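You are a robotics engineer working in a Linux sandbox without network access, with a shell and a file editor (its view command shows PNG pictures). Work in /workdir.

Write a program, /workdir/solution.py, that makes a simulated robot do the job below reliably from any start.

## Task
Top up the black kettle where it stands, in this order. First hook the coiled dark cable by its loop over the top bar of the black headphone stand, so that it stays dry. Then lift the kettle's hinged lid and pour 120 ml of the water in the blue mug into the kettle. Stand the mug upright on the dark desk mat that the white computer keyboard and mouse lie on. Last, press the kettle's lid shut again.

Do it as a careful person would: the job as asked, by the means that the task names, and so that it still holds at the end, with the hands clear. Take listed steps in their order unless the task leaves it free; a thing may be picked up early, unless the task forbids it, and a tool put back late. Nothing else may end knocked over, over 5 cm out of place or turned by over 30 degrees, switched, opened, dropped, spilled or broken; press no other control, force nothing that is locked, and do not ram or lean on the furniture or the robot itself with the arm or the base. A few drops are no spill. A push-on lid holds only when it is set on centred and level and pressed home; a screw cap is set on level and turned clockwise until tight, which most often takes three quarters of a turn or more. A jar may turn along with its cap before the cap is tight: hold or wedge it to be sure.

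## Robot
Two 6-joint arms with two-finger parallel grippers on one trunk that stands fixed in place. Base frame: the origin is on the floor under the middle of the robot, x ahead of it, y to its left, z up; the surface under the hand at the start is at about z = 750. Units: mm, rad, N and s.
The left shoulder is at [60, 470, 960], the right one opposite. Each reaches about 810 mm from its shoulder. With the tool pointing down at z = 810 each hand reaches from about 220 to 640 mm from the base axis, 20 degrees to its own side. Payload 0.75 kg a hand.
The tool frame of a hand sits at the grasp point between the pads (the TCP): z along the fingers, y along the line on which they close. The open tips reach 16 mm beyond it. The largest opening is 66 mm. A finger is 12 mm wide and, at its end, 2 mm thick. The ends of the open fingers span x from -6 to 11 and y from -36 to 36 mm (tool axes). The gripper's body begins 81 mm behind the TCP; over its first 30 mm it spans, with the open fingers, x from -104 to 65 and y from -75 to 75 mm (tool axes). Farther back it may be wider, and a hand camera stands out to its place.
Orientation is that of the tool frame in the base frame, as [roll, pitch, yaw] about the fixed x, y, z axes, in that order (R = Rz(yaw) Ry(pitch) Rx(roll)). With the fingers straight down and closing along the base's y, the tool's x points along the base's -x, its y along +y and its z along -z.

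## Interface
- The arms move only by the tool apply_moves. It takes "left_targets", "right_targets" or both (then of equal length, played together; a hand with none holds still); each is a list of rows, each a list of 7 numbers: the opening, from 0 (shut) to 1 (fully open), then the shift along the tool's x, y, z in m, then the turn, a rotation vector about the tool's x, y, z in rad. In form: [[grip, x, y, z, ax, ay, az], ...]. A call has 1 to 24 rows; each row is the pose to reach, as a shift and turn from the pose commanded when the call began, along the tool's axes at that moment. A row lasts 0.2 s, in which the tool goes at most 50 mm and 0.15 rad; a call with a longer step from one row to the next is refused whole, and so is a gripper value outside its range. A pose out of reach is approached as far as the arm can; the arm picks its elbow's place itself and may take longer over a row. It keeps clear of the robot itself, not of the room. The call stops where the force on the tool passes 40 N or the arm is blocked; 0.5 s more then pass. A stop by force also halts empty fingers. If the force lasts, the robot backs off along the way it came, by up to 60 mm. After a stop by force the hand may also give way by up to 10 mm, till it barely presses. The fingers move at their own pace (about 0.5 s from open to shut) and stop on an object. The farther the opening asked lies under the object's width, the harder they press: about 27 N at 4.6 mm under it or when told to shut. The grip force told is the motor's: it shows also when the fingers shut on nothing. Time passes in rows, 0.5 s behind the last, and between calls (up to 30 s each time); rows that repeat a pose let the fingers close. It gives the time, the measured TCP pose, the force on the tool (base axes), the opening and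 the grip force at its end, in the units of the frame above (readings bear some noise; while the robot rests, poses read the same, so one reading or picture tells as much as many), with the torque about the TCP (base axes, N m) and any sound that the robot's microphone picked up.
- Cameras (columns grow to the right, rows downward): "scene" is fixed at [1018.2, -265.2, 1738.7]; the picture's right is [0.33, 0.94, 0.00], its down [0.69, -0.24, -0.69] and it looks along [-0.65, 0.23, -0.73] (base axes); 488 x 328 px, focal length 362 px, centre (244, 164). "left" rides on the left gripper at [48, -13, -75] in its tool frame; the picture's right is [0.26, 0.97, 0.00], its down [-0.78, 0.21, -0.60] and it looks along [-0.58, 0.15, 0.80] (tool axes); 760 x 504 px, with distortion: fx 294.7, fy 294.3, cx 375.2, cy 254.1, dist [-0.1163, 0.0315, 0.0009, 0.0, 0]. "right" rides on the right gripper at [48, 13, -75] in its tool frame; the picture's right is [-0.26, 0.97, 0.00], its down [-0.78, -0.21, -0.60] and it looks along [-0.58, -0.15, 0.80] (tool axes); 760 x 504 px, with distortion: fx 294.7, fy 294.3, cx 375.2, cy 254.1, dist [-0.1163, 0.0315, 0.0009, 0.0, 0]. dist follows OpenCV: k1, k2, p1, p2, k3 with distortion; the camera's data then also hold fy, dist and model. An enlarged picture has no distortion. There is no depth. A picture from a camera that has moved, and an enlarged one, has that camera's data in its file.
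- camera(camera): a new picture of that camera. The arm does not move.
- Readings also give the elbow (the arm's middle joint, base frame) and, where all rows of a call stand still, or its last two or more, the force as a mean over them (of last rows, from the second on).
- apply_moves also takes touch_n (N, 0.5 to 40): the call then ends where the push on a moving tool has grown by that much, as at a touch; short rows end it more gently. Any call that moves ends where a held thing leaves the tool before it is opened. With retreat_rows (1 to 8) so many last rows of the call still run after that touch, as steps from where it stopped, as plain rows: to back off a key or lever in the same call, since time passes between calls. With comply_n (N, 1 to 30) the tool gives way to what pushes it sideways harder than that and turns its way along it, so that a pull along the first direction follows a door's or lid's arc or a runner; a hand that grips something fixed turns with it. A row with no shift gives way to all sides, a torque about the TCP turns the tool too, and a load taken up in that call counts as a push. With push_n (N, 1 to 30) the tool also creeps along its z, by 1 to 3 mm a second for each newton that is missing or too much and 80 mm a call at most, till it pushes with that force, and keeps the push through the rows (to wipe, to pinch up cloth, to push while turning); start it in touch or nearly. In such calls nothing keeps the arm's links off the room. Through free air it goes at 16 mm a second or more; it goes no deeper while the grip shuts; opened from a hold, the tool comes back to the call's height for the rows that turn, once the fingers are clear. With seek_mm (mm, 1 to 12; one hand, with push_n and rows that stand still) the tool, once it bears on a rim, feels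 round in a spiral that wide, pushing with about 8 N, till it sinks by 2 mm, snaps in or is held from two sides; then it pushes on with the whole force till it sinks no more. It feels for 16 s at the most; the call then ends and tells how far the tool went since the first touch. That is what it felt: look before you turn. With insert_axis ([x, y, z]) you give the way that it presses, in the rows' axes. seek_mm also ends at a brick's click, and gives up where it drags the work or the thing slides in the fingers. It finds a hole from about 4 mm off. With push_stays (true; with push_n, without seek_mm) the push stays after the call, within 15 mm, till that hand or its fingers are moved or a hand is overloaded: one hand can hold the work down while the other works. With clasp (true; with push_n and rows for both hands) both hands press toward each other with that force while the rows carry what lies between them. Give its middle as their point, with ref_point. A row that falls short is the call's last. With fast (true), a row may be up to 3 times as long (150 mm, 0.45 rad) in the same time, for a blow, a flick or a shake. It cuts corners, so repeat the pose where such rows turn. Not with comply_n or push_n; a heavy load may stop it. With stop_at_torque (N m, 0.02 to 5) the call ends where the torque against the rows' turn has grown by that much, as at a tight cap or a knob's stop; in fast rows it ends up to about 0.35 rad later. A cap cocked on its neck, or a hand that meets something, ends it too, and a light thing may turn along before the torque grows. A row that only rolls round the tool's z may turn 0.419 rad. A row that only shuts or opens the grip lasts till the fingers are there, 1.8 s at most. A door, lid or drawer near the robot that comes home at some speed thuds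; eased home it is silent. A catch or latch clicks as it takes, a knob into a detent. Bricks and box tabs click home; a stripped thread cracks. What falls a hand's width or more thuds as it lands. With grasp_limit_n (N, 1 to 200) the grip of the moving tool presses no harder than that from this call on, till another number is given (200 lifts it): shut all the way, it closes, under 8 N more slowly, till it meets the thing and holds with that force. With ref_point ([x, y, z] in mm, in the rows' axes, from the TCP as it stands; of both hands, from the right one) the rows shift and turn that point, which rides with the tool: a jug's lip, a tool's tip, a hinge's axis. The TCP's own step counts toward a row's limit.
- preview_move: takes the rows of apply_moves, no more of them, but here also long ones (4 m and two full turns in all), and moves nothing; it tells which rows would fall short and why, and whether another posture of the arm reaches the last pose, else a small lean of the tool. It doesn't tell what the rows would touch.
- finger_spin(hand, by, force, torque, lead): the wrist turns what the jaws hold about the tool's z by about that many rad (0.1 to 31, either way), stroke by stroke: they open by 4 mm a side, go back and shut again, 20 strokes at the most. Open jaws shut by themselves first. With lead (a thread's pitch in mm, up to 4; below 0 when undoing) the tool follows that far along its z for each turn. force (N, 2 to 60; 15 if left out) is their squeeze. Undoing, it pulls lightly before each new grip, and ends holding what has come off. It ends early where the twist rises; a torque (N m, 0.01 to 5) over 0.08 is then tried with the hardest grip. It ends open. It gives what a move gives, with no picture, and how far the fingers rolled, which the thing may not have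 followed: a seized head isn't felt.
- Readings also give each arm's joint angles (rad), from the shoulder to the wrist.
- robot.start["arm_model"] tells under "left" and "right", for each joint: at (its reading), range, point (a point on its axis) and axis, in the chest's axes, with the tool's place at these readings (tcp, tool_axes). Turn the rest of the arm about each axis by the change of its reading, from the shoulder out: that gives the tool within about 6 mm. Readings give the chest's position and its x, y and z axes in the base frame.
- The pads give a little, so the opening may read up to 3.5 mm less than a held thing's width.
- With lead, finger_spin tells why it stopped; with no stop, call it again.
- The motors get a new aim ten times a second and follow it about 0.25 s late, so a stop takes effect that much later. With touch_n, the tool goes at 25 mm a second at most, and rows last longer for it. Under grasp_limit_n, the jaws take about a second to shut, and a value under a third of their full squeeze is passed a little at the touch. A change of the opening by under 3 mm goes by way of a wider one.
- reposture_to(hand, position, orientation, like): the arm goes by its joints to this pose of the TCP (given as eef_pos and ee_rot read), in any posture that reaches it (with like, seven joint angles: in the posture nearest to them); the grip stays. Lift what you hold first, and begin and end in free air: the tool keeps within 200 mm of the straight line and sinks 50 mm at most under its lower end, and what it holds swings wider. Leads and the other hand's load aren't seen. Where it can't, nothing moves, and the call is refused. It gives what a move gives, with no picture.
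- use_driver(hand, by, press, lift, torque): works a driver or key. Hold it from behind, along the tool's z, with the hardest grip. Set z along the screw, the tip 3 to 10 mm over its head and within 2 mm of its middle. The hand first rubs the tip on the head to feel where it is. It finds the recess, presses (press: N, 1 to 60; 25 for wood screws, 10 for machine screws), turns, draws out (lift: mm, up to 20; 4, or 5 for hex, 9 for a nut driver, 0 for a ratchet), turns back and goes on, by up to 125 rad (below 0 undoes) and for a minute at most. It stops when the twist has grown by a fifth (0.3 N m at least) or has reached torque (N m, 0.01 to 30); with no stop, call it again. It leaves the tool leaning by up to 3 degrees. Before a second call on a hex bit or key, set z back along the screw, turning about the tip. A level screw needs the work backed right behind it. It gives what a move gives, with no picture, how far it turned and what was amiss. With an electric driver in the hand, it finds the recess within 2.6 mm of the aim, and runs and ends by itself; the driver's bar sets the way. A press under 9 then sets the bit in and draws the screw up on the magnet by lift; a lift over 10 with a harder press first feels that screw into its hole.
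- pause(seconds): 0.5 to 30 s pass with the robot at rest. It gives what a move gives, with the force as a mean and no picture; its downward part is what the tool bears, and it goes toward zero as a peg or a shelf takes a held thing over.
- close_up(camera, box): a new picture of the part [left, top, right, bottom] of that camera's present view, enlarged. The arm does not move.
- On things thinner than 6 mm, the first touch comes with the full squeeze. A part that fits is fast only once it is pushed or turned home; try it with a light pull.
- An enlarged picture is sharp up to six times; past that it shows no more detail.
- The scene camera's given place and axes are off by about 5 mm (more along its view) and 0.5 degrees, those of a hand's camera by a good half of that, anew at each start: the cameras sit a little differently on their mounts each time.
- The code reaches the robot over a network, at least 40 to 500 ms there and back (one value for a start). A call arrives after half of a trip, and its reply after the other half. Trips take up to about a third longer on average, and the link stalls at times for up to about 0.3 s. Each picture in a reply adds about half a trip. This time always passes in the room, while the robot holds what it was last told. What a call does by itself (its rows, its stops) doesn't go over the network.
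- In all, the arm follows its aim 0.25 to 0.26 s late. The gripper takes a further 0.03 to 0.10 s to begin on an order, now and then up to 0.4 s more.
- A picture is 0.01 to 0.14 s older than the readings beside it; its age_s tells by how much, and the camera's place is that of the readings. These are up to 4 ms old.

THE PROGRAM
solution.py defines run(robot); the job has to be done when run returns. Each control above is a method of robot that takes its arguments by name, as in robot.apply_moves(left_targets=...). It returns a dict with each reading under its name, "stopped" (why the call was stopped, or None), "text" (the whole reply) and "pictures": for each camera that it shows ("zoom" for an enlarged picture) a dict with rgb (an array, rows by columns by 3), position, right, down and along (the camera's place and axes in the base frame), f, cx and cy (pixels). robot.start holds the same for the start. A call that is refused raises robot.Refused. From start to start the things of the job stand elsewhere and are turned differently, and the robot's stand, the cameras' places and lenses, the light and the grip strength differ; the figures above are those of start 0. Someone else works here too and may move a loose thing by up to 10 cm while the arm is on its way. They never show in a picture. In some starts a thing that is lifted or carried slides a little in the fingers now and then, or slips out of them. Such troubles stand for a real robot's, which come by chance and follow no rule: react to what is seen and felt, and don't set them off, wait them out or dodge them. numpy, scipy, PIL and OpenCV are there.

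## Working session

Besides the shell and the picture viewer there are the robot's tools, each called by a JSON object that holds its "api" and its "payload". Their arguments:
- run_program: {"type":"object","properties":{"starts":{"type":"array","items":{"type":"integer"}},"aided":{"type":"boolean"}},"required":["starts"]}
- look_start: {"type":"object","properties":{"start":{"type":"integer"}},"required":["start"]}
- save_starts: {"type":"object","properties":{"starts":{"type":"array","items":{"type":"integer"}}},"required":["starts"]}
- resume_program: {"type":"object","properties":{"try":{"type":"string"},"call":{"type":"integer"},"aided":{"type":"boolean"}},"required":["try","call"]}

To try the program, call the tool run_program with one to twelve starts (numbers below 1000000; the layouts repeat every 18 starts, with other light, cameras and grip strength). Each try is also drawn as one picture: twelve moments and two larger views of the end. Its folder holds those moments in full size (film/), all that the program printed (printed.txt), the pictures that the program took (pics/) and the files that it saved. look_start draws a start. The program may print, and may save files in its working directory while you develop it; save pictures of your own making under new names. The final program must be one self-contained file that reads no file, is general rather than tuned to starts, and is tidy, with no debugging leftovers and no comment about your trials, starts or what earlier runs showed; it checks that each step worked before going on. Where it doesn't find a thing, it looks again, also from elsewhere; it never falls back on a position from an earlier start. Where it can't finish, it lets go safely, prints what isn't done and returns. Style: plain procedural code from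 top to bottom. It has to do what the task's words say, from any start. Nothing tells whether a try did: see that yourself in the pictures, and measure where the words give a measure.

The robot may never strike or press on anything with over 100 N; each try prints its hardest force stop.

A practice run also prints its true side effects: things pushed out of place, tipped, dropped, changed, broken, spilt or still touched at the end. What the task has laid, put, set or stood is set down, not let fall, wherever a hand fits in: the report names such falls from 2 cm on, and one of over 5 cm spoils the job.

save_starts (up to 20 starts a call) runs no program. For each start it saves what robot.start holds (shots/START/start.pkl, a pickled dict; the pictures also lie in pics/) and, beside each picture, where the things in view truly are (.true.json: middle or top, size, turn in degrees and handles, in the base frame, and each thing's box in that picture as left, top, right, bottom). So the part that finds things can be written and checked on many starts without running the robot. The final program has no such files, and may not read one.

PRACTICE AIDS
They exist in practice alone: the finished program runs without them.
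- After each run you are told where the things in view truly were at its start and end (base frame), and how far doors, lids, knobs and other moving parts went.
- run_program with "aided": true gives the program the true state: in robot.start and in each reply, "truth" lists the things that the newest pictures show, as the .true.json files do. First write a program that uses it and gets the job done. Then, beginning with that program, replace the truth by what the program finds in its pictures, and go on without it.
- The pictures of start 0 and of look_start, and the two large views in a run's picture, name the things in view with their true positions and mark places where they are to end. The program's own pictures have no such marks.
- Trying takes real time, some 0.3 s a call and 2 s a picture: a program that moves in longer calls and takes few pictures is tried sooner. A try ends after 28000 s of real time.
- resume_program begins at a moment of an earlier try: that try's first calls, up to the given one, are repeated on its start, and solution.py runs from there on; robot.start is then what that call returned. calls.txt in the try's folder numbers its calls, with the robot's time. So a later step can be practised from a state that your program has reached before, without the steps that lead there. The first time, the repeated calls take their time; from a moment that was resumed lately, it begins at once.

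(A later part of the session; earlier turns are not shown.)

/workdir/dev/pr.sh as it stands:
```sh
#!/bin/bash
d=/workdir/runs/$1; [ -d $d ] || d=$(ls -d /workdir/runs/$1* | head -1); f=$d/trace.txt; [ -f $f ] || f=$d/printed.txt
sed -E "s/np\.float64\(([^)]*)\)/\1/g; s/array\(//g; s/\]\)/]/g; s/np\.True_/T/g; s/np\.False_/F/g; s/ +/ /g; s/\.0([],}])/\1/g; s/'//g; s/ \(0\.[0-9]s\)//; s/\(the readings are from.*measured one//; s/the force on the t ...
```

```bash
cd /workdir/dev; cat p6_cable.py p7_lid.py
```

```text
# ---------------------------------------------------------------- the cable

COIL_OPENING, COIL_RELEASE = 38.0, 22.0
THREAD = np.array([(98, 0, 288), (82, 0, 281), (66, 0, 272), (52, 0, 264), (38, 0, 261), (26, 0, 257),
                   (24, 0, 251)], float)


def cable_grasps():
    """Tool poses in the cable's axes with one finger inside the coil and the tips just over the desk."""
    around, tilt, flip = grid(np.arange(45, 316, 15), (-42, -35, -25, -12, 0, 12, 25, 35, 42), (0, 180))
    poses = (shift(COIL * heading(around)) @ turn(Z, around - np.pi / 2) @ turn(Y, np.pi + tilt) @ turn(Z, flip)
             @ shift(-1.5, 0, -11))
    lowest = placed(poses, np.array([[-5.0, 0, 16], [8, 0, 16]]))[..., 2].min(-1)
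    return shift(0, 0, 1.0 - lowest) @ poses


def threadings(stand):
    """Rows of the cable's poses that take its loop over the tip of the bar, and the cost of each row."""
    face, spin, lean, skew = grid((-90, 90), np.arange(0, 360, 20), (0, 12, 24), (-24, -12, 0, 12, 24))
    facing = turn(Z, skew) @ turn(Y, face - lean) @ turn(Z, spin) @ shift(0, 0, -COIL_Z)
    askew = np.hypot(lean - 12 * DEG, skew) / (30 * DEG)
    return stand @ shift(THREAD) @ facing[:, None], -0.5 * askew ** 2 - 0.1 * (1 + facing[:, 2, 0]) ** 2


def hangings(w, arm, holds, count):
    """For poses of the cable in the hand: the best worth of hanging it, and the tool's poses for that.
    A coil that is held at its top would stay on the finger."""
    rows, liking = threadings(w.things["stand"])
    tools = inverse(holds)
    poses = rows @ (shift(4 * unit(tools[:, :3, 3] * [1, 1, 0])) @ tools)[:, None, None]
    leave = poses[:, :, -1:] @ shift(0, 0, np.array([-15.0, -35, -60]))
    q, room = joint_path(arm, np.concatenate([poses, leave], 2))
    on_top = np.maximum(poses[:, :, -1, 2, 3] - rows[:, -1, 2, 3], 0) / COIL
    worth = liking + ease(room, 15 * DEG) - on_top ** 2
    best = np.full(len(holds), -np.inf), np.zeros((len(holds), len(THREAD), 4, 4))
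    for k, hold in enumerate(holds):
        tried = ranked(worth[k], count)
        if len(tried):
            way, load = q[k, tried], SimpleNamespace(name="cable", pose=hold)
            opened = carried(tool_at(arm, way[:, len(THREAD) - 1:]), finger_balls(COIL_RELEASE))
            total = (worth[k, tried] + ease(clearance(w, arm, way, touched=["stand"], load=load).min(-1) - 5, 20)
                     + ease(clearance(w, arm, way[:, :len(THREAD) - 1], 12, load=load).min(-1) - 1, 10)
                     + ease(room_left(w, arm, opened, ["cable"]).min(-1), 12))
            best[0][k], best[1][k] = total.max(), poses[k, tried[total.argmax()]]
    return best


def plan_cable(w, arm):
    """The grasp, in the cable's axes, that is best for both taking it up and hanging it."""
    grasps = cable_grasps()
    q, room = joint_path(arm, shift(0, 0, np.array([0.0, 30, 70])) @ w.things["cable"] @ grasps[:, None])
    fingers = carried(tool_at(arm, q), finger_balls(COIL_OPENING))
    worth = (ease(room, 12 * DEG) + ease(room_left(w, arm, arm_balls(arm, q)).min(-1) - 4, 20)
             + ease(room_left(w, arm, fingers, ["cable", "desk"]).min(-1) - 3, 15))
    tried = ranked(worth, 150)
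    if not len(tried):
        return None
    total = worth[tried] + hangings(w, arm, inverse(grasps[tried]), 40)[0]
    return grasps[tried[total.argmax()]] if np.isfinite(total.max()) else None


def take_cable(w, arm):
    """Tries to pinch the coil and lift it; tells whether the hand has it."""
    grasp = plan_cable(w, arm)
    if grasp is None:
        return False
    arm.opening = COIL_OPENING
    if not close_in(w, arm, "cable", shift(0, 0, np.array([75.0, 28, -1])) @ grasp):
        return False
    hold = inverse(tool_now(arm)) @ w.things["cable"]
    if not 3 < grip(w, arm, 0) < 18:
        grip(w, arm, COIL_OPENING)
    glide(w, arm, shift(0, 0, 70) @ tool_now(arm), 12)
    if 3 < arm.width < 18:
        arm.load = SimpleNamespace(name="cable", pose=hold)
    return arm.load is not None


def seat_cable(arm, view):
    """Fits the way that the coil sits in the fingers; tells whether it is still there."""
    def moved(x):
        return view.tool @ shift(x[3:]) @ twist(np.r_[x[:3], 0, 0, 0]) @ arm.load.pose
    if arm.width < 3:
        return False
    view = SimpleNamespace(**{**vars(view), "screen": view.screen[:0]})
    pose = moved(fit_outline([view], lambda x: [(CABLE, moved(x))], [0.08, 0.15, 0.12, 3, 1.5, 3], (5, 3, 2)))
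    if support([view], [(CABLE, pose)], (), 1.5) > 0.27:
        arm.load.pose = inverse(view.tool) @ pose
    return True


def thread_cable(w, arm):
    """Tries to take the loop over the bar and let it go there; tells whether it got that far."""
    seat_cable(arm, take(w, arm.hand))
    worth, poses = hangings(w, arm, arm.load.pose[None], 400)
    if not np.isfinite(worth[0]):
        return False
    loops = inverse(w.things["stand"]) @ poses[0] @ arm.load.pose
    if not travel(w, arm, joints_for(arm, poses[0, 0])[0], 30):
        return False
    for ahead in (loops[:2], loops[2:]):
        view, before = take(w, arm.hand), tool_now(arm)
        if not seat_cable(arm, view) or not confirm(w, "stand", view):
            return False
        way = w.things["stand"] @ ahead @ inverse(arm.load.pose)
        if glide(w, arm, way, 8) or gap(tool_now(arm), way[-1])[0] > 10 or arm.width < 3:
            glide(w, arm, np.concatenate([way[-2::-1], [before]]), 8, learn=False)
            return False
    grip(w, arm, COIL_RELEASE)
    arm.load = None
    del w.things["cable"]
    glide(w, arm, tool_now(arm) @ shift(0, 0, -60), 8)
    return True


def hanging_support(w, view):
    """How well a view shows the cable's loop around the bar, hanging in the likeliest way that isn't edge on."""
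    def hung(x):
        return (w.things["stand"] @ shift(x[0], 0, BAR) @ turn(Z, x[1]) @ turn(X, x[2])
                @ shift(0, 0, x[4] + BAR_RADIUS + COIL_HALF - COIL) @ turn(Y, x[3] + np.pi / 2))
    guesses = [np.array([along, swing * DEG, rock * DEG, 0, 0])
               for along, swing, rock in product(range(-22, 60, 6), range(-36, 37, 18), range(-40, 41, 20))]
    guesses = [x for x in guesses if abs(unit(view.pose[:3, 3] - hung(x)[:3, 3]) @ hung(x)[:3, 2]) > 0.45]
    guesses.sort(key=lambda x: -support([view], [(LOOP, hung(x))], (), 3))
    fits = [guess + fit_outline([view], lambda x: [(LOOP, hung(guess + x))], [5, 0.2, 0.2, 0.15, 2], (4, 3, 2))
            for guess in guesses[:5]]
    return max([support([view], [(LOOP, hung(x))], (), 1.5) for x in fits], default=0.0)


def cable_hangs(w, arm):
    """Looks at the bar, from more than one side if need be."""
    for sides in ((-25, -12, 0, 12, 25), (-45, -30, 135, 150), (30, 45, 210, 225), (0, 165, 180, 195)):
        stand = w.things["stand"]
        bearings = np.arctan2(stand[1, 0], stand[0, 0]) / DEG + np.array(sides)
        view = watch(w, arm, (stand @ shift(20, 0, BAR - 25))[:3, 3], 130, (0, 15, 30, 45), bearings)
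        if view and not confirm(w, "stand", view):
            look_for(w, arm, "stand")
        if view and hanging_support(w, view) > 0.37:
            return True
    return False


def hang_cable(w):
    arm = nearest_arm(w, "stand")
    for _ in range(6):
        if arm.load or take_cable(w, arm):
            if thread_cable(w, arm):
                if cable_hangs(w, arm):
                    return rest(w, arm)
                w.things["cable"] = shift(w.things["stand"][:3, 3])
            elif arm.width > 3:
                look_for(w, arm, "stand")
                continue
        arm.load = None
        look_for(w, arm, "cable")
    raise RuntimeError("the cable doesn't get onto the bar")


# ---------------------------------------------------------------- the lid

KNOB_OPENING, LID_WIDE = 48.0, 70 * DEG


def swings(w, arm, first, last):
    """The best way to take the knob from one angle of the lid to another: its worth and (around, tilt, tilt at the end)."""
    around, tilt, slip = grid(np.arange(0, 360, 15), np.arange(-60, 61, 12), np.arange(-60, 61, 15))
    keep = np.abs(tilt + slip) < 65 * DEG
    choices = np.column_stack([around, tilt, tilt + slip])[keep]
    angles = np.linspace(first, last, 6)
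    poses = knob_poses(w.things["kettle"], choices, angles)
    back = shift(0, 0, np.array([-25.0, -50]))
    q, room = joint_path(arm, np.concatenate([poses[:, :1] @ back[::-1], poses, poses[:, -1:] @ back], 1))
    askew = np.abs(np.sin(choices[:, 0]))
    worth = ease(room, 15 * DEG) - 0.25 * askew ** 2 - 0.3 * (choices[:, 1:] ** 2).sum(1) - 0.2 * slip[keep] ** 2
    tried = ranked(worth, 150)
    if not len(tried):
        return -np.inf, None
    total, known = worth[tried], w.lid
    for column, w.lid in enumerate(np.r_[first, first, angles, last, last]):
        total = (total + ease(clearance(w, arm, q[tried, column], KNOB_OPENING, touched=["lid"]) - 3, 15) / 4)
    w.lid = known
    return total.max(), choices[tried[total.argmax()]]


def knob_poses(kettle, choices, angles):
    """Tool poses that hold the knob at each angle of the lid, while it swivels between the pads."""
    share = (angles - angles[0]) / (angles[-1] - angles[0])
    tilt = choices[..., 1:2] + (choices[..., 2:] - choices[..., 1:2]) * share
    return lid_pose(kettle, angles) @ shift(KNOB) @ turn(Z, choices[..., :1]) @ turn(Y, np.pi + tilt) @ shift(-1.5, 0, -3)


def see_lid(w, arm):
    """Looks at the kettle from above and finds its place and the angle of its lid."""
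    for attempt in range(3):
        view = watch(w, arm, w.things["kettle"][:3, 3] + (RIM + 30) * Z, 150 + 30 * attempt, (35, 50, 65))
        if view and fit_kettle(w, view):
            return
        look_for(w, arm, "kettle")
    raise RuntimeError("the kettle's lid can't be seen")


def lid_support(view, kettle, angle):
    """A lid that is nearly shut counts only as far as its knob shows, as its edge is much like the kettle's rim."""
    whole, knob = (support([view], [(shape, lid_pose(kettle, angle))], [(KETTLE, kettle)], 2) for shape in (LID, LID_KNOB))
    return whole if angle > 20 * DEG else min(whole, 2 * knob)


def fit_kettle(w, view):
    """Fits the kettle's place and the angle of its lid to a view, if it shows them; in doubt the lid is as it was."""
    def parts(x):
        kettle = shift(x[:3]) @ body @ turn(Z, x[3])
        return [(KETTLE, kettle), (LID, lid_pose(kettle, angle + x[4]))]
    body, angle, blockers = w.things["kettle"], w.lid, blockers_for(w, "kettle")
    body = parts(fit_outline([view], lambda x: parts(x)[:1], [8, 8, 2, 0.1, 0.1], (7, 4, 2.5), blockers))[0][1]
    angle = max(np.arange(0, 86, 2) * DEG, key=lambda a: lid_support(view, body, a) + 0.15 * np.exp(-((a - w.lid) / 0.3) ** 2))
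    x = fit_outline([view], parts, [4, 4, 2, 0.05, 0.05], (4, 2.5, 1.5), blockers)
    if support([view], parts(x), blockers, 1.5) < SURE - 0.05:
        return False
    w.things["kettle"], w.lid = parts(x)[0][1], angle + x[4]
    return True


def swing_lid(w, last):
    """Tries to take the lid by its knob to an angle, and lets go; gives the arm that did it."""
    for arm in w.arms.values():
        rest(w, arm)
    plans = {hand: swings(w, arm, w.lid, last) for hand, arm in w.arms.items()}
    arm = w.arms[max(plans, key=lambda hand: plans[hand][0])]
    worth, choice = plans[arm.hand]
    if not np.isfinite(worth):
        raise RuntimeError("neither arm can work the kettle's lid")
    poses = knob_poses(np.eye(4), choice, np.linspace(w.lid, last, 12))
    arm.opening = KNOB_OPENING
    if close_in(w, arm, "kettle", poses[0] @ shift(0, 0, np.array([-75.0, -35, 0]))):
        if 15 < grip(w, arm, 0, grasp_limit_n=10) < 29 and not glide(w, arm, w.things["kettle"] @ poses[1:], 8, learn=False):
            w.lid = last
        grip(w, arm, KNOB_OPENING, grasp_limit_n=200)
        glide(w, arm, tool_now(arm) @ shift(0, 0, -50), 10)
    return arm


def open_lid(w):
    for _ in range(4):
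        arm = swing_lid(w, LID_OPEN - 2 * DEG)
        see_lid(w, arm)
        if w.lid > LID_WIDE:
            return rest(w, arm)
    raise RuntimeError("the kettle's lid doesn't open")


def press_lid(w, arm):
    """Presses the knob straight down with the shut fingertips."""
    tilt, around = grid((0, 12, 24), np.arange(0, 360, 15))
    tips = shift(KNOB + 3 * Z) @ turn(Z, around) @ turn(Y, np.pi + tilt) @ shift(-1.5, 0, -16)
    stages = shift(0, 0, np.array([50.0, 15, 2])) @ tips[:, None]
    q, room = joint_path(arm, w.things["kettle"] @ stages)
    worth = ease(room, 25 * DEG) + ease(clearance(w, arm, q, 0, touched=["lid"]).min(-1) - 3, 15) - 2 * tilt ** 2
    arm.opening = 0
    for k in ranked(worth - 0.1 * np.abs(q[:, 0] - joints_now(arm)).max(-1), 1):
        if close_in(w, arm, "kettle", stages[k]):
            over = tool_now(arm)
            glide(w, arm, shift(0, 0, -10) @ over, 2, learn=False)
            glide(w, arm, shift(0, 0, 50) @ over, 10)


def shut_lid(w):
    for _ in range(4):
        arm = swing_lid(w, 0.0) if w.lid > 8 * DEG else nearest_arm(w, "kettle")
        if w.lid <= 8 * DEG:
            press_lid(w, arm)
        see_lid(w, arm)
        if w.lid < 3.5 * DEG:
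            return rest(w, arm)
    raise RuntimeError("the kettle's lid doesn't shut")
```

```bash
cd /workdir/dev; cat p8_mug.py p9_run.py
```

```text
# ---------------------------------------------------------------- the mug

TOP_UP, RIM_OPENING, TIPPING = 120.0, 44.0, 5.5 * DEG
FLOW = 0.21   # ml a second that run over the lip, for each (ml that stand above it) ** 1.5


def rim_holds(lean=28 * DEG):
    """Poses of the mug in the tool's axes when its wall is pinched from a slant, with either finger inside."""
    around, side = grid(np.arange(40, 321, 20), (-90, 90))
    return (shift(4.8, 34.3 * np.sign(side), -11.5) @ turn(Y, np.pi - lean) @ turn(Z, -side - around)
            @ shift(0, 0, -MUG_HEIGHT))


def pouring(w, arm, choices, tilts):
    """The mug's poses as it tips; a choice is the bearing, the lip's angle from the handle and the lip's least height.
    To spare the arm's reach, the lip stays nearer to the shoulder until the water runs."""
    toward, lip, least = np.moveaxis(np.asarray(choices)[..., None], -2, 0)
    above = np.maximum(np.interp(tilts, np.array([30, 45, 60, 80]) * DEG, (88, 62, 44, 30)), least)
    mouth = placed(w.things["kettle"], np.array([[-17, 0, RIM]]))[0]
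    nearer = np.interp(tilts - tilts[0], np.array([0, 8, 16]) * DEG, (40, 16, 2))[:, None] * unit((arm.shoulder - mouth) * [1, 1, 0])
    return (shift(mouth + nearer) @ turn(Z, toward) @ shift(-11 - 0.12 * above, 0, above)
            @ turn(Y, tilts) @ shift(-MUG_BORE - 2, 0, -MUG_HEIGHT) @ turn(Z, -lip))


def hidden_share(w, arm, q, mugs):
    """Share of the held mug that the arm hides from the scene camera."""
    points = placed(mugs, np.array([(x, y, z) for x, y in ((30, 0), (-30, 0), (0, 30), (0, -30)) for z in (5, 75)]))
    return behind_balls(arm_balls(arm, q), points, w.whole["scene"].pose[:3, 3]).mean(-1)


def pourings(w, arm, holds, tilts, count, near=None):
    """For poses of the mug in the hand: the best worth of pouring from it, and the choice for that, perhaps near another.
    A lip aside from the fingers lets the mug swivel, most of all toward the line of the fingers."""
    toward, aside, least = grid(np.arange(0, 360, 8), np.arange(-48, 49, 12), np.array([30, 55, 80, 105]) / DEG)
    best = np.full(len(holds), -np.inf), np.zeros((len(holds), 3))
    for k, (hold, tool) in enumerate(zip(holds, inverse(holds))):
        choices = np.column_stack([toward, wrap(np.arctan2(tool[1, 3], tool[0, 3]) + np.pi + aside), least])
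        mugs = pouring(w, arm, choices, tilts)
        q, room = joint_path(arm, mugs @ tool)
        liking = -np.where(aside * hold[1, 3] > 0, 3, 0.6) * aside ** 2 - (least / 170) ** 2
        worth = liking + 1.5 * ease(room, 16 * DEG) + ease(np.abs(choices[:, 1]) - 30 * DEG, 20 * DEG)
        if near is not None:
            worth -= 0.6 * np.abs(wrap(choices - near)[:, :2]).sum(1)
        tried = ranked(worth, count)
        if len(tried):
            load = SimpleNamespace(name="mug", pose=hold)
            total = (worth[tried] + 1.5 * ease(clearance(w, arm, q[tried], 14, touched=["kettle"], load=load).min(-1) - 6, 25)
                     + ease(clearance(w, arm, q[tried], 14, load=load).min(-1) - 2, 10)
                     - hidden_share(w, arm, q[tried, -2], mugs[tried, -2]) ** 2)
            best[0][k], best[1][k] = total.max(), choices[tried[total.argmax()]]
    return best


def places_at(w, arm, spots):
    """Poses for standing the mug at those of some spots that are free, and the worth of each."""
    spots = np.column_stack([spots[:, :2], surface_height(w, spots)])
    poses = (shift(spots)[:, None] @ turn(Z, np.arange(0, 360, 20) * DEG)).reshape(-1, 4, 4)
    worth = (ease(room_left(w, arm, carried(poses, LOADS["mug"]), ["desk", "mug"]) - 8, 25)
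             + 0.5 * ease(np.abs((poses[:, :3, 3] - w.mat.edge) @ w.mat.inward) - MUG_RADIUS, 50))
    return poses[np.isfinite(worth)], worth[np.isfinite(worth)]


def on_mat(w, arm):
    along = np.arange(w.mat.ends[0] + 70, w.mat.ends[1] - 70, 30)[:, None] * np.cross(Z, w.mat.inward)
    return places_at(w, arm, np.vstack([w.mat.edge + depth * w.mat.inward + along for depth in (60, 75, 95)]))


def on_desk(w, arm, width):
    """Places between the robot and the mat, up to some way to either side."""
    spots = np.array(list(product((242, 265, 290, 320, 355, 395, 435, 475), range(-width, width + 1, 30), [DESK])))
    return places_at(w, arm, spots[(spots - w.mat.edge) @ w.mat.inward < 0])


def settings(w, arm, holds, places):
    """For poses of the mug in the hand: the best worth of standing it on one of the places, and its pose there."""
    poses = places[0] @ inverse(holds)[:, None]
    q, room = joint_path(arm, np.stack([shift(0, 0, 70) @ poses, poses], 2))
    worth = places[1] + ease(room, 20 * DEG)
    best = np.full(len(holds), -np.inf), np.zeros((len(holds), 4, 4))
    for k in range(len(holds)):
        tried = ranked(worth[k], 40)
        if len(tried):
            total = worth[k, tried] + ease(clearance(w, arm, q[k, tried], RIM_OPENING, ["desk"], skip=["mug"]).min(-1) - 8, 25)
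            best[0][k], best[1][k] = total.max(), places[0][tried[total.argmax()]]
    return best


def takings(w, arm, mugs):
    """For poses of the standing mug: the worth of taking it up in each of the rim holds."""
    q, room = joint_path(arm, shift(0, 0, np.array([0.0, 45, 95])) @ mugs[..., None, None, :, :] @ inverse(rim_holds())[:, None])
    worth, able = ease(room, 14 * DEG), room > 0
    worth[able] += ease(clearance(w, arm, q[able][:, ::2], RIM_OPENING, skip=["mug"]).min(-1) - 4, 20)
    return worth


def relays(w, taker, uses):
    """Places between the arms from which one can take the mug, with their worth; uses: that of each hold afterwards."""
    poses, worth = on_desk(w, taker, 180)
    worth = worth + (takings(w, taker, poses) + uses).max(-1)
    return poses[np.isfinite(worth)], worth[np.isfinite(worth)]


def toward_mat(w, arm):
    """Places for an arm to leave the mug: on the mat, or else where the other arm can take it there."""
    other = other_arm(w, arm)
    direct, relayed = on_mat(w, arm), relays(w, other, settings(w, other, rim_holds(), on_mat(w, other))[0] - 0.8)
    return np.vstack([direct[0], relayed[0]]), np.r_[direct[1], relayed[1]]


def water_in(level, tilt):
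    """Millilitres in the tilted mug when the water stands at this level in its middle."""
    across = np.arange(0.25 - MUG_BORE, MUG_BORE, 0.5)
    depth = np.maximum(np.asarray(level)[..., None] - MUG_FLOOR + across * np.tan(tilt)[..., None], 0)
    return depth @ np.sqrt(MUG_BORE ** 2 - across ** 2) / 1000


def water_kept(tilt):
    return water_in(MUG_HEIGHT - MUG_BORE * np.tan(tilt), tilt)


def tilt_to_keep(water):
    """The tilt at which so many ml stand level with the lip."""
    tilts = np.arange(85, 20, -0.5) * DEG
    return np.interp(water, water_kept(tilts), tilts)


def left_after(water, tilts):
    """Millilitres that stay in the mug when it goes through tilts, one a row."""
    for before, after in zip(tilts, tilts[1:]):
        for share in np.arange(0.05, 1, 0.1):
            water = water - 0.02 * FLOW * np.maximum(water - water_kept(before + share * (after - before)), 0) ** 1.5
    return water


def sweep_to_keep(water, keep, first):
    """Tilts, one a row, that tip the mug from a first tilt and bring it back with so many ml left."""
    ramp = np.linspace(0, 1, 2 + int((tilt_to_keep(keep) - first) / TIPPING))
    rise = np.r_[ramp, np.ones(int(np.clip((water - keep) / 15, 0, 3))), ramp[-2::-1]]
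    peaks = np.arange(85 * DEG, first, -0.5 * DEG)
    return first + rise * (np.interp(keep, left_after(water, first + np.outer(rise, peaks - first)), peaks) - first)


def gauge(w):
    """Looks into the standing mug from a slant, finds its place and gives the millilitres in it."""
    arm = nearest_arm(w, "mug")
    rest(w, other_arm(w, arm))
    for bearings in (range(0, 360, 30), range(15, 360, 30), (60, 90, 120), (240, 270, 300), (150, 180, 210)):
        view = watch(w, arm, w.things["mug"][:3, 3] + MUG_HEIGHT * Z, 80, (52, 58), bearings)
        if view and not confirm(w, "mug", view):
            look_for(w, arm, "mug")
        elif view:
            view = zoom_on(w, arm.hand, w.things["mug"][:3, 3] + 55 * Z, 70)
            mug, rim, _ = fit_mug(view, w.things["mug"], (8, 4, 2, 1), (0.03, 0.03))
            level = water_level(view, mug)
            if level and rim > 0.3 and tilt_of(mug) < 6 * DEG:
                rest(w, arm)
                return water_in(level, 0.0)
    raise RuntimeError("the water in the mug can't be seen")


def side_views(w, arm, mug):
    """Enlarged views of the held mug, as many as are asked for: the scene camera's and, if it is tilted, the free hand's."""
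    centre, free = (mug @ shift(MUG.middle))[:3, 3], other_arm(w, arm)
    yield zoom_on(w, "scene", centre, 85)
    if tilt_of(mug) > 20 * DEG:
        view = watch(w, free, centre, 260, (5, 20, 35)) and zoom_on(w, free.hand, centre, 85)
        rest(w, free)
        yield view


def seat_mug(w, arm):
    """Fits the way that the mug sits in the fingers, with its tilt as seen from the side; tells whether it could.
    It may swivel between the pads, but can hardly rock."""
    view, middle = take(w, arm.hand), shift(0, 0, MUG_HEIGHT - 10)
    guess = w.things["mug"] = view.tool @ arm.load.pose
    if arm.width < EMPTY:
        return False
    tilts, pads = (0.15, 0.004), view.tool[:3, 1]
    for side in filter(None, side_views(w, arm, guess)):
        fits = [fit_mug(side, guess, (20, 12, 6, 3, 1.5, 1)[first:], (0.15, 0.05), pads) for first in range(4)]
        mug, _, share = max(fits, key=lambda fit: fit[2])
        if share > 0.3 and abs(mug[:3, 2] @ pads) < 0.1:
            guess, tilts = shift((guess @ middle - mug @ middle)[:3, 3]) @ by_handle([side], mug), (0.003, 0.003)
            break
    for reaches in ((10, 6, 3, 1.5), (20, 15, 10, 6, 3, 1.5)):
        mug, rim, _ = fit_mug(view, guess, reaches, tilts, pads)
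        if rim > 0.25:
            w.things["mug"] = by_handle([view], mug)
            arm.load.pose = inverse(view.tool) @ w.things["mug"]
            return True
    return False


def release_mug(w, arm, standing):
    """Opens the fingers and lifts them off the mug, which stands at about this pose."""
    grip(w, arm, RIM_OPENING)
    arm.load, w.things["mug"] = None, standing
    glide(w, arm, shift(0, 0, 70) @ tool_now(arm), 8)


def check_hold(w, arm):
    """Like seat_mug; if the fingers are empty, it also looks for where the mug has landed."""
    seated = seat_mug(w, arm)
    if arm.width < EMPTY:
        release_mug(w, arm, shift(*w.things["mug"][:2, 3], DESK))
        look_for(w, arm, "mug")
    return seated and arm.load is not None


def held_well(arm):
    """Whether the rim still lies behind the grasp point."""
    return (arm.load.pose @ shift(0, 0, MUG_HEIGHT))[2, 3] < 1


def take_mug(w, arm, uses):
    """Pinches the mug's rim and lifts it; uses: the worth of each of the rim holds for what follows."""
    for _ in range(5):
        worth = takings(w, arm, w.things["mug"]) + uses
        if not np.isfinite(worth.max()):
            return False
        arm.opening = RIM_OPENING
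        if close_in(w, arm, "mug", shift(0, 0, np.array([95.0, 42, 0])) @ inverse(rim_holds()[worth.argmax()])):
            standing, hold = w.things["mug"], inverse(tool_now(arm)) @ w.things["mug"]
            if 3.5 < grip(w, arm, 0) < 13:
                arm.load = SimpleNamespace(name="mug", pose=hold)
                glide(w, arm, shift(0, 0, 18) @ tool_now(arm), 4)
                if seat_mug(w, arm) and not glide(w, arm, shift(0, 0, 40) @ righted(w.things["mug"]) @ inverse(arm.load.pose), 8):
                    if seat_mug(w, arm):
                        return True
                if arm.width > EMPTY:
                    glide(w, arm, standing @ inverse(arm.load.pose), 4, learn=False)
            release_mug(w, arm, standing)
        look_for(w, arm, "mug")
    raise RuntimeError("the mug can't be taken up")


def set_mug(w, arm, places):
    """Stands the held mug on one of the places, rather a near one, or else anywhere, and takes the hand off it."""
    for attempt in range(5):
        planned = arm.load.pose
        far, turned = gap(places[0], righted(w.things["mug"]))
        (worth,), (place,) = settings(w, arm, planned[None], (places[0], places[1] - far / 900 - turned / 10))
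        arrived = np.isfinite(worth) and travel(w, arm, joints_for(arm, shift(0, 0, 60) @ place @ inverse(planned))[0], 18)
        if not np.isfinite(worth) or attempt > 1:
            places = on_desk(w, arm, 420)
        for height, pace in ((16, 8), (-6, 2.5)):
            check_hold(w, arm)
            if not arm.load:
                return
            if not arrived or gap(planned, arm.load.pose)[1] > 25 * DEG:
                break
            stopped = glide(w, arm, shift(0, 0, height) @ place @ inverse(arm.load.pose), pace, learn=height > 0)
            if height < 0 and stopped != "out of reach":
                return release_mug(w, arm, place)
            arrived = not stopped
    raise RuntimeError("there is no way to set the mug down")


def kettle_stays(w, arm):
    """Whether the kettle is still open and where it was, as the scene camera or else the free hand sees it."""
    def same():
        return gap(kettle, w.things["kettle"])[0] < 15 and w.lid > lid - 12 * DEG
    kettle, lid = w.things["kettle"], w.lid
    view = from_afar(w, "kettle", 40)
    if not (view and fit_kettle(w, view) and same()):
        w.things["kettle"], w.lid = kettle, lid
        see_lid(w, other_arm(w, arm))
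        rest(w, other_arm(w, arm))
    if not same():
        return False
    w.things["kettle"], w.lid = kettle, lid
    return True


def over_kettle(w, arm, tilts, choice):
    """Brings the mug to the kettle's mouth at the first tilt, in legs, as it may shift in the fingers.
    Gives the choice of `pouring`, or None if the mug had better be taken anew."""
    least = None
    for _ in range(7):
        planned = arm.load.pose
        (worth,), (choice,) = pourings(w, arm, planned[None], tilts, 400, choice)
        least = least or min(worth - 1, -2)
        goal = joints_for(arm, pouring(w, arm, choice, tilts)[0] @ inverse(planned))[0]
        path = route(w, arm, goal) if worth > least and held_well(arm) and w.lid > LID_WIDE else None
        if path is None:
            return None
        tilt = tilt_of(w.things["mug"])
        steep = mug_tilt(arm, path) > max(tilt + 20 * DEG, 27 * DEG)
        stopped = follow(w, arm, path[:steep.argmax()] if steep.any() else path, 18 if tilt < 20 * DEG else 10)
        if not check_hold(w, arm):
            return None
        as_planned = tilt_of(inverse(planned) @ arm.load.pose) < 4 * DEG and gap(planned, arm.load.pose)[1] < 13 * DEG
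        if kettle_stays(w, arm) and as_planned and not stopped and not steep.any():
            return choice
    return None


def pour(w, arm, tilts, water, wanted):
    """Pours some of the water in brisk sweeps, as a stream that dies away would cling to the mug's side.
    The second sweep makes up for how the mug has shifted during the first. Gives the share of the sweeps that were begun."""
    goal, choice, tools = water - wanted, None, []
    keeps = [goal + wanted / 2, goal] if wanted > 75 else [goal]
    for number, keep in enumerate(keeps):
        choice = over_kettle(w, arm, tilts, choice)
        if choice is None:
            return number / len(keeps)
        water = left_after(water, [tilt_of(tool @ arm.load.pose) for tool in tools])
        tools = pouring(w, arm, choice, sweep_to_keep(water, keep, tilts[0])) @ inverse(arm.load.pose)
        path, room = joint_path(arm, tools)
        if room < -3 * DEG or glide(w, arm, tools[0], 5):
            return number / len(keeps)
        note(w, w.robot.pause(seconds=1.5))
        if play(w, arm, path[1:]):
            glide(w, arm, tools[0], 30)
            return (number + 1) / len(keeps)
    return 1.0


def take_to_pour(w, tilts):
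    """Takes the mug with the arm that pours best, if need be from a better place; gives the arm and where it may leave the mug."""
    near, ways = nearest_arm(w, "mug"), []
    for arm in w.arms.values():
        ends = toward_mat(w, arm)
        uses = 2 * pourings(w, arm, rim_holds(24 * DEG), tilts, 150)[0] + settings(w, arm, rim_holds(), ends)[0]
        ways.append(((takings(w, arm, w.things["mug"]) + uses).max(), arm, uses, ends, None))
        places = relays(w, arm, uses)
        worth = takings(w, near, w.things["mug"]) + settings(w, near, rim_holds(), places)[0]
        ways.append((worth.max() - 0.6, arm, uses, ends, places))
    worth, arm, uses, ends, places = max(ways, key=lambda way: way[0])
    if not np.isfinite(worth):
        raise RuntimeError("neither arm can pour into the kettle")
    if places:
        move_mug(w, near, places)
        rest(w, near)
    see_lid(w, arm)
    if w.lid < LID_WIDE:
        open_lid(w)
    take_mug(w, arm, uses)
    return arm, ends


def move_mug(w, arm, places):
    if take_mug(w, arm, settings(w, arm, rim_holds(), places)[0]):
        set_mug(w, arm, places)


def top_up(w):
    """What leaves the mug counts as poured only as far as the sweeps account for it."""
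    water, poured = gauge(w), 0.0
    for _ in range(6):
        wanted, made = TOP_UP - poured, 0.0
        if water < wanted + 15:
            raise RuntimeError("there is too little water in the mug")
        tilts = np.linspace(min(tilt_to_keep(water) - 7 * DEG, 42 * DEG), tilt_to_keep(water - wanted) + 6 * DEG, 5)
        arm, ends = take_to_pour(w, tilts)
        if arm.load:
            made = pour(w, arm, tilts, water, wanted)
        if arm.load:
            set_mug(w, arm, ends if made == 1 and held_well(arm) else on_desk(w, arm, 420))
        before, water = water, gauge(w)
        poured += min(before - water, made * (wanted + 20))
        if poured > TOP_UP - 8:
            print(f"poured {poured:.0f} ml")
            return
    raise RuntimeError(f"only {poured:.0f} ml are poured")


def mug_to_mat(w):
    for _ in range(5):
        if (w.things["mug"][:3, 3] - w.mat.edge) @ w.mat.inward > MUG_RADIUS:
            return
        worths = {hand: (takings(w, arm, w.things["mug"]) + settings(w, arm, rim_holds(), toward_mat(w, arm))[0]).max()
                  for hand, arm in w.arms.items()}
        arm = w.arms[max(worths, key=worths.get)]
        move_mug(w, arm, toward_mat(w, arm))
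        gauge(w)
    raise RuntimeError("the mug doesn't get onto the mat")


# ---------------------------------------------------------------- the job

def let_go(w, arm):
    """Sets down whatever the hand holds and takes it away."""
    if has(arm, "mug") and arm.width > EMPTY:
        set_mug(w, arm, on_desk(w, arm, 420))
    elif has(arm, "cable") and arm.width > EMPTY:
        lying = w.things["cable"] @ inverse(arm.load.pose)
        if not travel(w, arm, joints_for(arm, shift(0, 0, 70) @ lying)[0], 30) or glide(w, arm, shift(0, 0, 2) @ lying, 8):
            raise RuntimeError("there is no way to lay the cable down")
    arm.load = None
    if arm.opening == 0 and arm.width > EMPTY:
        grip(w, arm, COIL_OPENING)
        glide(w, arm, tool_now(arm) @ shift(0, 0, -50))
    rest(w, arm)


def run(robot):
    steps = [(survey, None), (find_things, None), (hang_cable, "hang the cable"), (open_lid, "open the lid"),
             (top_up, "pour the water"), (mug_to_mat, "stand the mug on the mat"), (shut_lid, "shut the lid")]
    w = make_world(robot)
    for number, (step, _) in enumerate(steps):
        try:
            step(w)
        except Exception as error:
            print(f"{error}; not done: " + ", ".join(words for _, words in steps[number:] if words))
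            break
    else:
        print("done")
    for arm in w.arms.values():
        try:
            let_go(w, arm)
        except Exception as error:
            print(f"the {arm.hand} hand stays where it is: {error}")
```

```bash
cd /workdir/dev; ls ../runs | tail -22; cat e6.py; cat rec.py; ./pr.sh 038_start83 | grep -v -E "fit_mug|refit|watch|travel" | tail -70
```

```text
035_start9
036_start56
036_start61
037_start72
037_start73
037_start74
037_start75
037_start76
037_start77
037_start78
037_start79
037_start80
038_start81
038_start82
038_start83
038_start84
038_start85
038_start86
038_start87
038_start88
038_start89
038_start90
def traced(name, show=None):
    f = globals()[name]
    def g(*a, **k):
        t0 = time.process_time(); r = f(*a, **k)
        print('  ' * 2, f'[{len(ROBOT.log) - 1}] {name}', *[x for x in a if isinstance(x, (str, float, int))], *[x.hand for x in a if hasattr(x, 'hand')], '->', show(r, *a, **k) if show else r, f'({time.process_time() - t0:.1f}s)')
        return r
    globals()[name] = g
def tr(name):
    t = truth_pose(ROBOT, name)
    return t and {k: t[k] for k in ('centre', 'top', 'yaw', 'tilt', 'now') if k in t}
def sup(w, name, view): return round(support([view], parts_of(w, name, w.things[name]), blockers_for(w, name), 1.5), 2)
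def trace_all():
    traced('confirm', lambda r, w, name, view: (r, sup(w, name, view), xyyaw(w.things[name]), round(w.things[name][2, 3], 1), tr(name)))
    traced('search', lambda r, w, name, *a: (r[0] is not None and xyyaw(r[0]), round(r[1], 2), tr(name)))
    traced('refit', lambda r, w, name, view: (view.camera, r is not None, r is not None and np.round([support([view], parts_of(w, name, r), blockers_for(w, name), 1.5), *gap(r, w.things[name])], 2)))
    traced('calibrate'); traced('find_mat', lambda r, w: r and (r.edge, r.inward, r.ends))
    traced('travel'); traced('watch', lambda r, *a, **k: r is not None)
    traced('glide', lambda r, w, arm, poses, *a, **k: (r, 'off', tool_now(arm)[:3, 3] - np.reshape(poses, (-1, 4, 4))[-1][:3, 3], 'F', ROBOT.last.get(arm.hand + '_force'), 'w', arm.width))
    traced('grip'); traced('hanging_support'); traced('gauge'); traced('water_level')
    traced('fit_mug', lambda r, view, *a: (view.camera, round(view.f), round(tilt_of(r[0]) / DEG, 1), np.array(r[1:])))
    traced('seat_cable', lambda r, arm, view: (r, round(support([view], [(CABLE, view.tool @ arm.load.pose)], (), 1.5), 2), arm.load.pose[:3, 3], arm.load.pose[:3, 2], tr('cable')))
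    traced('seat_mug', lambda r, w, arm: (r, round(tilt_of(w.things['mug']) / DEG, 1), placed(arm.load.pose, np.array([[0, 0, 95.]]))[0].round(), arm.load.pose[:3, 2], 'w', arm.width, 'bend', round((arm.motors[2] - arm.crank) / DEG), 'F', round(np.linalg.norm(ROBOT.last[arm.hand + '_force'])), tr('mug')))
    traced('fit_kettle', lambda r, w, view: (r, sup(w, 'kettle', view), xyyaw(w.things['kettle']), round(w.lid / DEG, 1), tr('lid')))
    traced('pourings', lambda r, *a: (round(r[0].max(), 2), r[1][r[0].argmax()] / [DEG, DEG, 1])); traced('settings', lambda r, *a: (round(r[0].max(), 2), xyyaw(r[1][r[0].argmax()]))); traced('swings', lambda r, *a: (round(r[0], 2), r[1] is not None and r[1] / DEG))
    traced('plan_cable', lambda r, *a: r is not None and r[:3, 2])
    traced('over_kettle', lambda r, *a: r is not None)
    for name in ('take_mug', 'pour', 'set_mug'):
        def after(f, name=name):
            def g(w, *a):
                r = f(w, *a); checkpoint(w, name); return r
            return g
        globals()[name] = after(globals()[name])
    traced('play', lambda r, w, arm, path, **k: (r, ROBOT.log[-1][2]['time'] - ROBOT.log[-2][2]['time'], len(path))) if 0 else None
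    traced('sweep_to_keep', lambda r, *a: round(r.max() / DEG, 1))
    f = globals()['take']
    def keep(w, *a):
        v = f(w, *a); v.call = len(ROBOT.log) - 1; SHOTS.append(v); v.things = dict(w.things); v.lid = w.lid
        v.loads = {h: arm.load and (arm.load.name, arm.load.pose) for h, arm in w.arms.items()}
        return v
    globals()['take'] = keep
SHOTS = []
def run(robot):
    global ROBOT
    robot = ROBOT = Recorder(robot)
    trace_all()
    sys.stdout = open('trace.txt', 'w', buffering=1)
    w = restore(robot, RESUME) if RESUME else make_world(robot)
    try:
        for step in STEPS:
            print('==', step); globals()[step](w)
            if step != 'survey': checkpoint(w, step)
    except Exception:
        traceback.print_exc(file=sys.stdout); checkpoint(w, 'fail')
    finally:
        robot.save(); sys.stdout.close(); sys.stdout = sys.__stdout__
        print(''.join(l for l in open('trace.txt') if l.startswith(('poured', 'Runtime', 'Refused')) or 'Error' in l))
        for v in SHOTS: v.cache = {}
        pickle.dump([v for v in SHOTS if not any(v is u for u in w.views)], open('shots.pkl', 'wb'))


# ======================= development only
import pickle, time, sys, traceback
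np.set_printoptions(suppress=True, linewidth=200, precision=2)
class Recorder:
    def __init__(self, robot):
        self.robot, self.start, self.Refused, self.log = robot, robot.start, robot.Refused, []
        self.truth = {}
        self.keep('start', {}, robot.start)
    def keep(self, name, kw, r):
        self.last = {**self.__dict__.get('last', {}), **r}
        for t in r.get('truth', []): self.truth[t['name'] + (' top' if 'top' in t else '')] = t
        self.log.append((name, kw, {k: v for k, v in r.items() if k not in ('pictures', 'scene', 'left', 'right', 'zoom')},
                         {c: {k: v for k, v in p.items() if k != 'rgb'} for c, p in r.get('pictures', {}).items()}))
    def __getattr__(self, name):
        def call(**kw):
            r = getattr(self.robot, name)(**kw)
            self.keep(name, kw, r)
            if r.get('stopped'): print('  STOP call', len(self.log) - 1, r['stopped'])
            for line in r['text'].split('\n'):
                if 'sound' in line or 'hear' in line: print('  SOUND call', len(self.log) - 1, line)
            return r
        return call
    def save(self):
        pickle.dump(self.log, open('log.pkl', 'wb'))
def dump_world(w, name):
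    d = {k: v for k, v in vars(w).items() if k != 'robot'}
    for v in w.views: v.cache = {}
    pickle.dump(d, open(name, 'wb'))
def truth_pose(robot, name):
    key = {'cable': 'coiled cable', 'stand': 'headphone stand top', 'lid': 'kettle lid'}.get(name, name)
    t = robot.truth.get(key)
    return {k: v for k, v in t.items() if k in ('centre', 'top', 'yaw', 'tilt', 'now', 'foot_top_z', 'pivot') or k not in ('name', 'size', 'box', 'handles', 'moves', 'axis', 'shut_open')} if t else None
def status(w, arm, label, *names):
    r = w.robot.last; h = arm.hand
    print(f'[{len(w.robot.log) - 1}]', label, 't', r.get('time'), 'tcp', tool_now(arm)[:3, 3], 'F', r.get(h + '_force'), 'T', r.get(h + '_wrist_torque'), 'w', arm.width, r.get(h + '_finger_force'), *[truth_pose(w.robot, n) for n in names])
def checkpoint(w, name):
    print('CHECKPOINT', name, 'call', len(w.robot.log) - 1)
    w.truth = w.robot.truth
    dump_world(w, name + '.pkl')
def restore(robot, path):
    w = SimpleNamespace(**pickle.load(open(path, 'rb'))); w.robot = robot
    robot.truth.update({k: v for k, v in w.truth.items() if k not in robot.truth})
    return w
def xyyaw(p): return np.array([p[0, 3], p[1, 3], np.arctan2(p[1, 0], p[0, 0]) / DEG])
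 [88] settings right -> (-0.18 [574.8  -131.7 20. ])
 [88] pourings 150 left -> (-0.79 [168.  -136.4 55. ]) (3.1s)
 [88] settings left -> (-0 [613.1 617.4 -140. ])
 [88] settings left -> (-1.58 [395. 180. -120.])
 [88] settings left -> (-0 [610.1 497.5 -100. ])
 [88] pourings 150 right -> (-0.48 [200.  59.5 105. ]) (6.4s)
 [88] settings right -> (-0.18 [574.8  -131.7 20. ])
 [88] settings left -> (-1.42 [290. 90. -160.])
 [90] fit_kettle -> (True 0.63 [344.1 -106.5 -124.2] 81.7 {[311 -149 1006] now: 81.9})
 [92] confirm mug -> (True 0.6 [286.  83.9 57.4] 751.4 {[290 103 797] 55 t0})
 [93] glide 10 left -> ([-0.85 -0.5  1.11] F [2.1 -1.1 5.4] w 43.9)
 [94] confirm mug -> (True 0.58 [286.2 84.1 55.3] 751.9 {[290 103 797] 55 t0})
 [95] glide 10 left -> ([-0.5  -0.54 0.49] F [-0.8 -0.4 5.4] w 43.9)
 [96] grip 0 left -> 6.9
 [97] glide 4 left -> ([-0.66 1.93 -10.6] F [0 -1.2 -16.1] w 6.0)
 [99] seat_mug left -> (True 6.6 [7. 35. -8.] [0.36 -0.03 -0.93] w 6 bend 87 F 16 {[285 101 804] 63 t3})
 [100] glide 8 left -> ([0.11 1.46 -2.35] F [1.4 -0.4 -15.3] w 6.0)
 [102] seat_mug left -> (True 4.2 [8. 35. -9.] [0.41 0.01 -0.91] w 6 bend 84 F 15 {[288 107 844] 63 t4})
CHECKPOINT take_mug call 102
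 [102] pourings 400 left -> (-0.72 [176.  60.7 55. ])
 [110] seat_mug left -> (True 27.5 [8. 35. -9.] [0.37 0.01 -0.93] w 5.6 bend 62 F 9 {[349 29 1025] 135 t28})
 [111] fit_kettle -> (True 0.71 [349.3 -104.2 -123.9] 81 {[311 -149 1006] now: 81.9})
 [111] pourings 400 left -> (-1.02 [168.  49.6 80. ])
 [114] seat_mug left -> (True 42.2 [7. 35. -9.] [0.36 -0.  -0.93] w 5.6 bend 62 F 17 {[404 -54 1010] 111 t43})
 [115] fit_kettle -> (True 0.69 [349.0 -104.5 -124.0] 81.2 {[311 -149 1006] now: 81.9})
 [115] over_kettle left -> True (2.0s)
 [115] sweep_to_keep 180.1 120.1 0.7330382858376184 -> 64.0
 [116] glide 5 left -> ([-2.01 -0.84 -0.39] F [-7.4 19.5 -7.9] w 5.6)
 [118] pourings 400 left -> (-0.92 [168.  48.9 80. ])
 [121] seat_mug left -> (True 40.5 [7. 35. -8.] [0.37 -0.02 -0.93] w 5.6 bend 62 F 27 {[404 -53 995] 112 t42})
 [122] fit_kettle -> (True 0.68 [348.5 -104.7 -124.0] 81.3 {[311 -149 1006] now: 81.9})
 [122] over_kettle left -> True
 [122] sweep_to_keep 123.8 60.1 0.7330382858376184 -> 76.4
 [123] glide 5 left -> ([-0.09 -0.37 -3.73] F [10.2 -21.2 -3.8] w 5.6)
CHECKPOINT pour call 125
 [125] settings left -> (-0.56 [584.3 258.0 140. ])
 [135] seat_mug left -> (True 2.4 [7. 35. -8.] [0.37 0.01 -0.93] w 5.6 bend 61 F 20 {[566 278 865] 141 t2})
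 [136] glide 8 left -> ([-0.72 -0.34 1.97] F [1.3 -0.9 2.4] w 5.6)
 [138] seat_mug left -> (True 0.6 [7. 35. -8.] [0.37 0.02 -0.93] w 5.6 bend 65 F 3 {[561 275 815] 141 t1})
 [139] glide 2.5 left -> ([0.5  1.68 8.38] F [-7.1 2.9 11.9] w 5.6)
 [140] grip 44.0 left -> 43.7
 [141] glide 8 left -> ([1.65 1.48 -1.21] F [1 -0.4 -8.9] w 43.7)
CHECKPOINT set_mug call 141
 [143] confirm mug -> (True 0.62 [583.5 258.8 142.2] 756 {[561 276 800] 141 t0})
 [144] water_level -> 19.5
 [146] gauge -> 49.8
poured 130 ml
CHECKPOINT top_up call 146
== mug_to_mat
CHECKPOINT mug_to_mat call 146
== shut_lid
 [146] swings 1.426321200587867 0.0 left -> (-inf False)
 [146] swings 1.426321200587867 0.0 right -> (-0.19 [150. 24. -6.])
 [148] confirm kettle -> (True 0.57 [341.0 -110.6 -123.8] 751.6 {[322 -131 848] -122 t0})
 [149] glide 10 right -> ([1.65 0.52 -2.3 ] F [-8.8 -7.9 -1.9] w 47.9)
 [150] confirm kettle -> (True 0.57 [341.0 -110.5 -123.7] 749.1 {[322 -131 848] -122 t0})
 [151] glide 10 right -> ([0.17 0.25 0.7 ] F [-8.7 -9.2 -2.5] w 47.9)
 [152] grip 0 right -> 23.4
 [156] glide 8 right -> ([-0.18 1.44 6.43] F [-6.3 -11.1 0.5] w 20.9)
 SOUND call 157 heard: click
 [157] grip 48.0 right -> 48.0
 [158] glide 10 right -> ([-0.56 0.37 1.66] F [2.5 0 -9] w 48.0)
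 [161] confirm kettle -> (True 0.66 [341.4 -106.6 -123.0] 749.9 {[322 -131 848] -123 t0})
 [162] glide 10 right -> ([-1.38 0.16 3.03] F [2.1 1.8 7.3] w 0.1)
 [163] confirm kettle -> (True 0.64 [341.9  -106.5  -122.4] 749.9 {[322 -131 848] -123 t0})
 [164] glide 10 right -> ([0.24 -1.01 0.82] F [1 0.7 9.2] w 0.1)
 [165] glide 2 right -> ([0.19 -0.11 9.69] F [3.2 4.5 20.1] w 0.1)
 [166] glide 10 right -> ([1.93 -1.2  -0.72] F [-4.5 -4.9 -7.4] w 0.1)
 [168] fit_kettle -> (True 0.63 [344.1  -108.3  -123.4] 0.9 {[337 -108 949] now: -0})
CHECKPOINT shut_lid call 170
```

```bash
cd /workdir/dev; for d in ../runs/03[2-8]_*; do [ -f $d/trace.txt ] || continue; echo "$(basename $d) $(grep -E 'gauge ->' $d/trace.txt | sed -E 's/.*gauge -> ([0-9]+\.[0-9]).*/\1/' | tr '\n' ' ') | $(grep -E 'sweep_to_keep' $d/trace.txt | sed -E 's/.*-> ([0-9.]+).*/\1/' | tr '\n' ' ')"; done; cat t89.py
```

```text
032_start6  | 
033_start1  | 
033_start2  | 
033_start4  | 
033_start6  | 
034_start4  | 
034_start6  | 
034_start8  | 
034_start9  | 
035_start18  | 
035_start25  | 
035_start6  | 
035_start8  | 
035_start9  | 
036_start56  | 
036_start61  | 
037_start72  | 63.8 76.2 
037_start73  | 65.0 76.4 
037_start74  | 63.8 76.1 
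037_start75  | 63.8 76.1 
037_start76  | 63.8 76.2 
037_start77  | 63.8 76.1 
037_start78  | 63.8 76.3 78.9 
037_start79  | 64.4 76.8 
037_start80  | 63.7 76.0 
038_start81 180.1 66.5  | 64.0 76.8 
038_start82 181.1 60.9  | 63.8 76.1 
038_start83 180.1 49.8  | 64.0 76.4 
038_start84 181.1 67.4  | 63.8 76.1 
038_start85 181.1 62.8  | 63.8 76.4 
038_start86 180.1 121.0 64.6  | 64.0 76.3 
038_start87 182.0 61.9  | 63.7 75.9 
038_start88 179.2 61.9  | 64.2 76.7 
038_start89 180.1 60.9  | 64.0 76.6 
038_start90 181.1 58.2 57.2  | 63.8 76.1 
from u import *
run, a, b = sys.argv[1], int(sys.argv[2]), int(sys.argv[3]); h = sys.argv[4] if len(sys.argv) > 4 else 'left'
L = pickle.load(open(run_dir(run) + '/log.pkl', 'rb'))
for k in range(a, b + 1):
    name, kw, r, _ = L[k]
    t = [x for x in r.get('truth', []) if x['name'] == 'mug']
    print(k, name, len(kw.get(h + '_targets', [])), 't', r.get('time'), 'pos', r.get(h + '_eef_pos'), 'w', r.get(h + '_width'), 'ff', r.get(h + '_finger_force'), 'F', r.get(h + '_force'), r.get('stopped'), t and (t[0]['centre'], t[0].get('tilt')))
```

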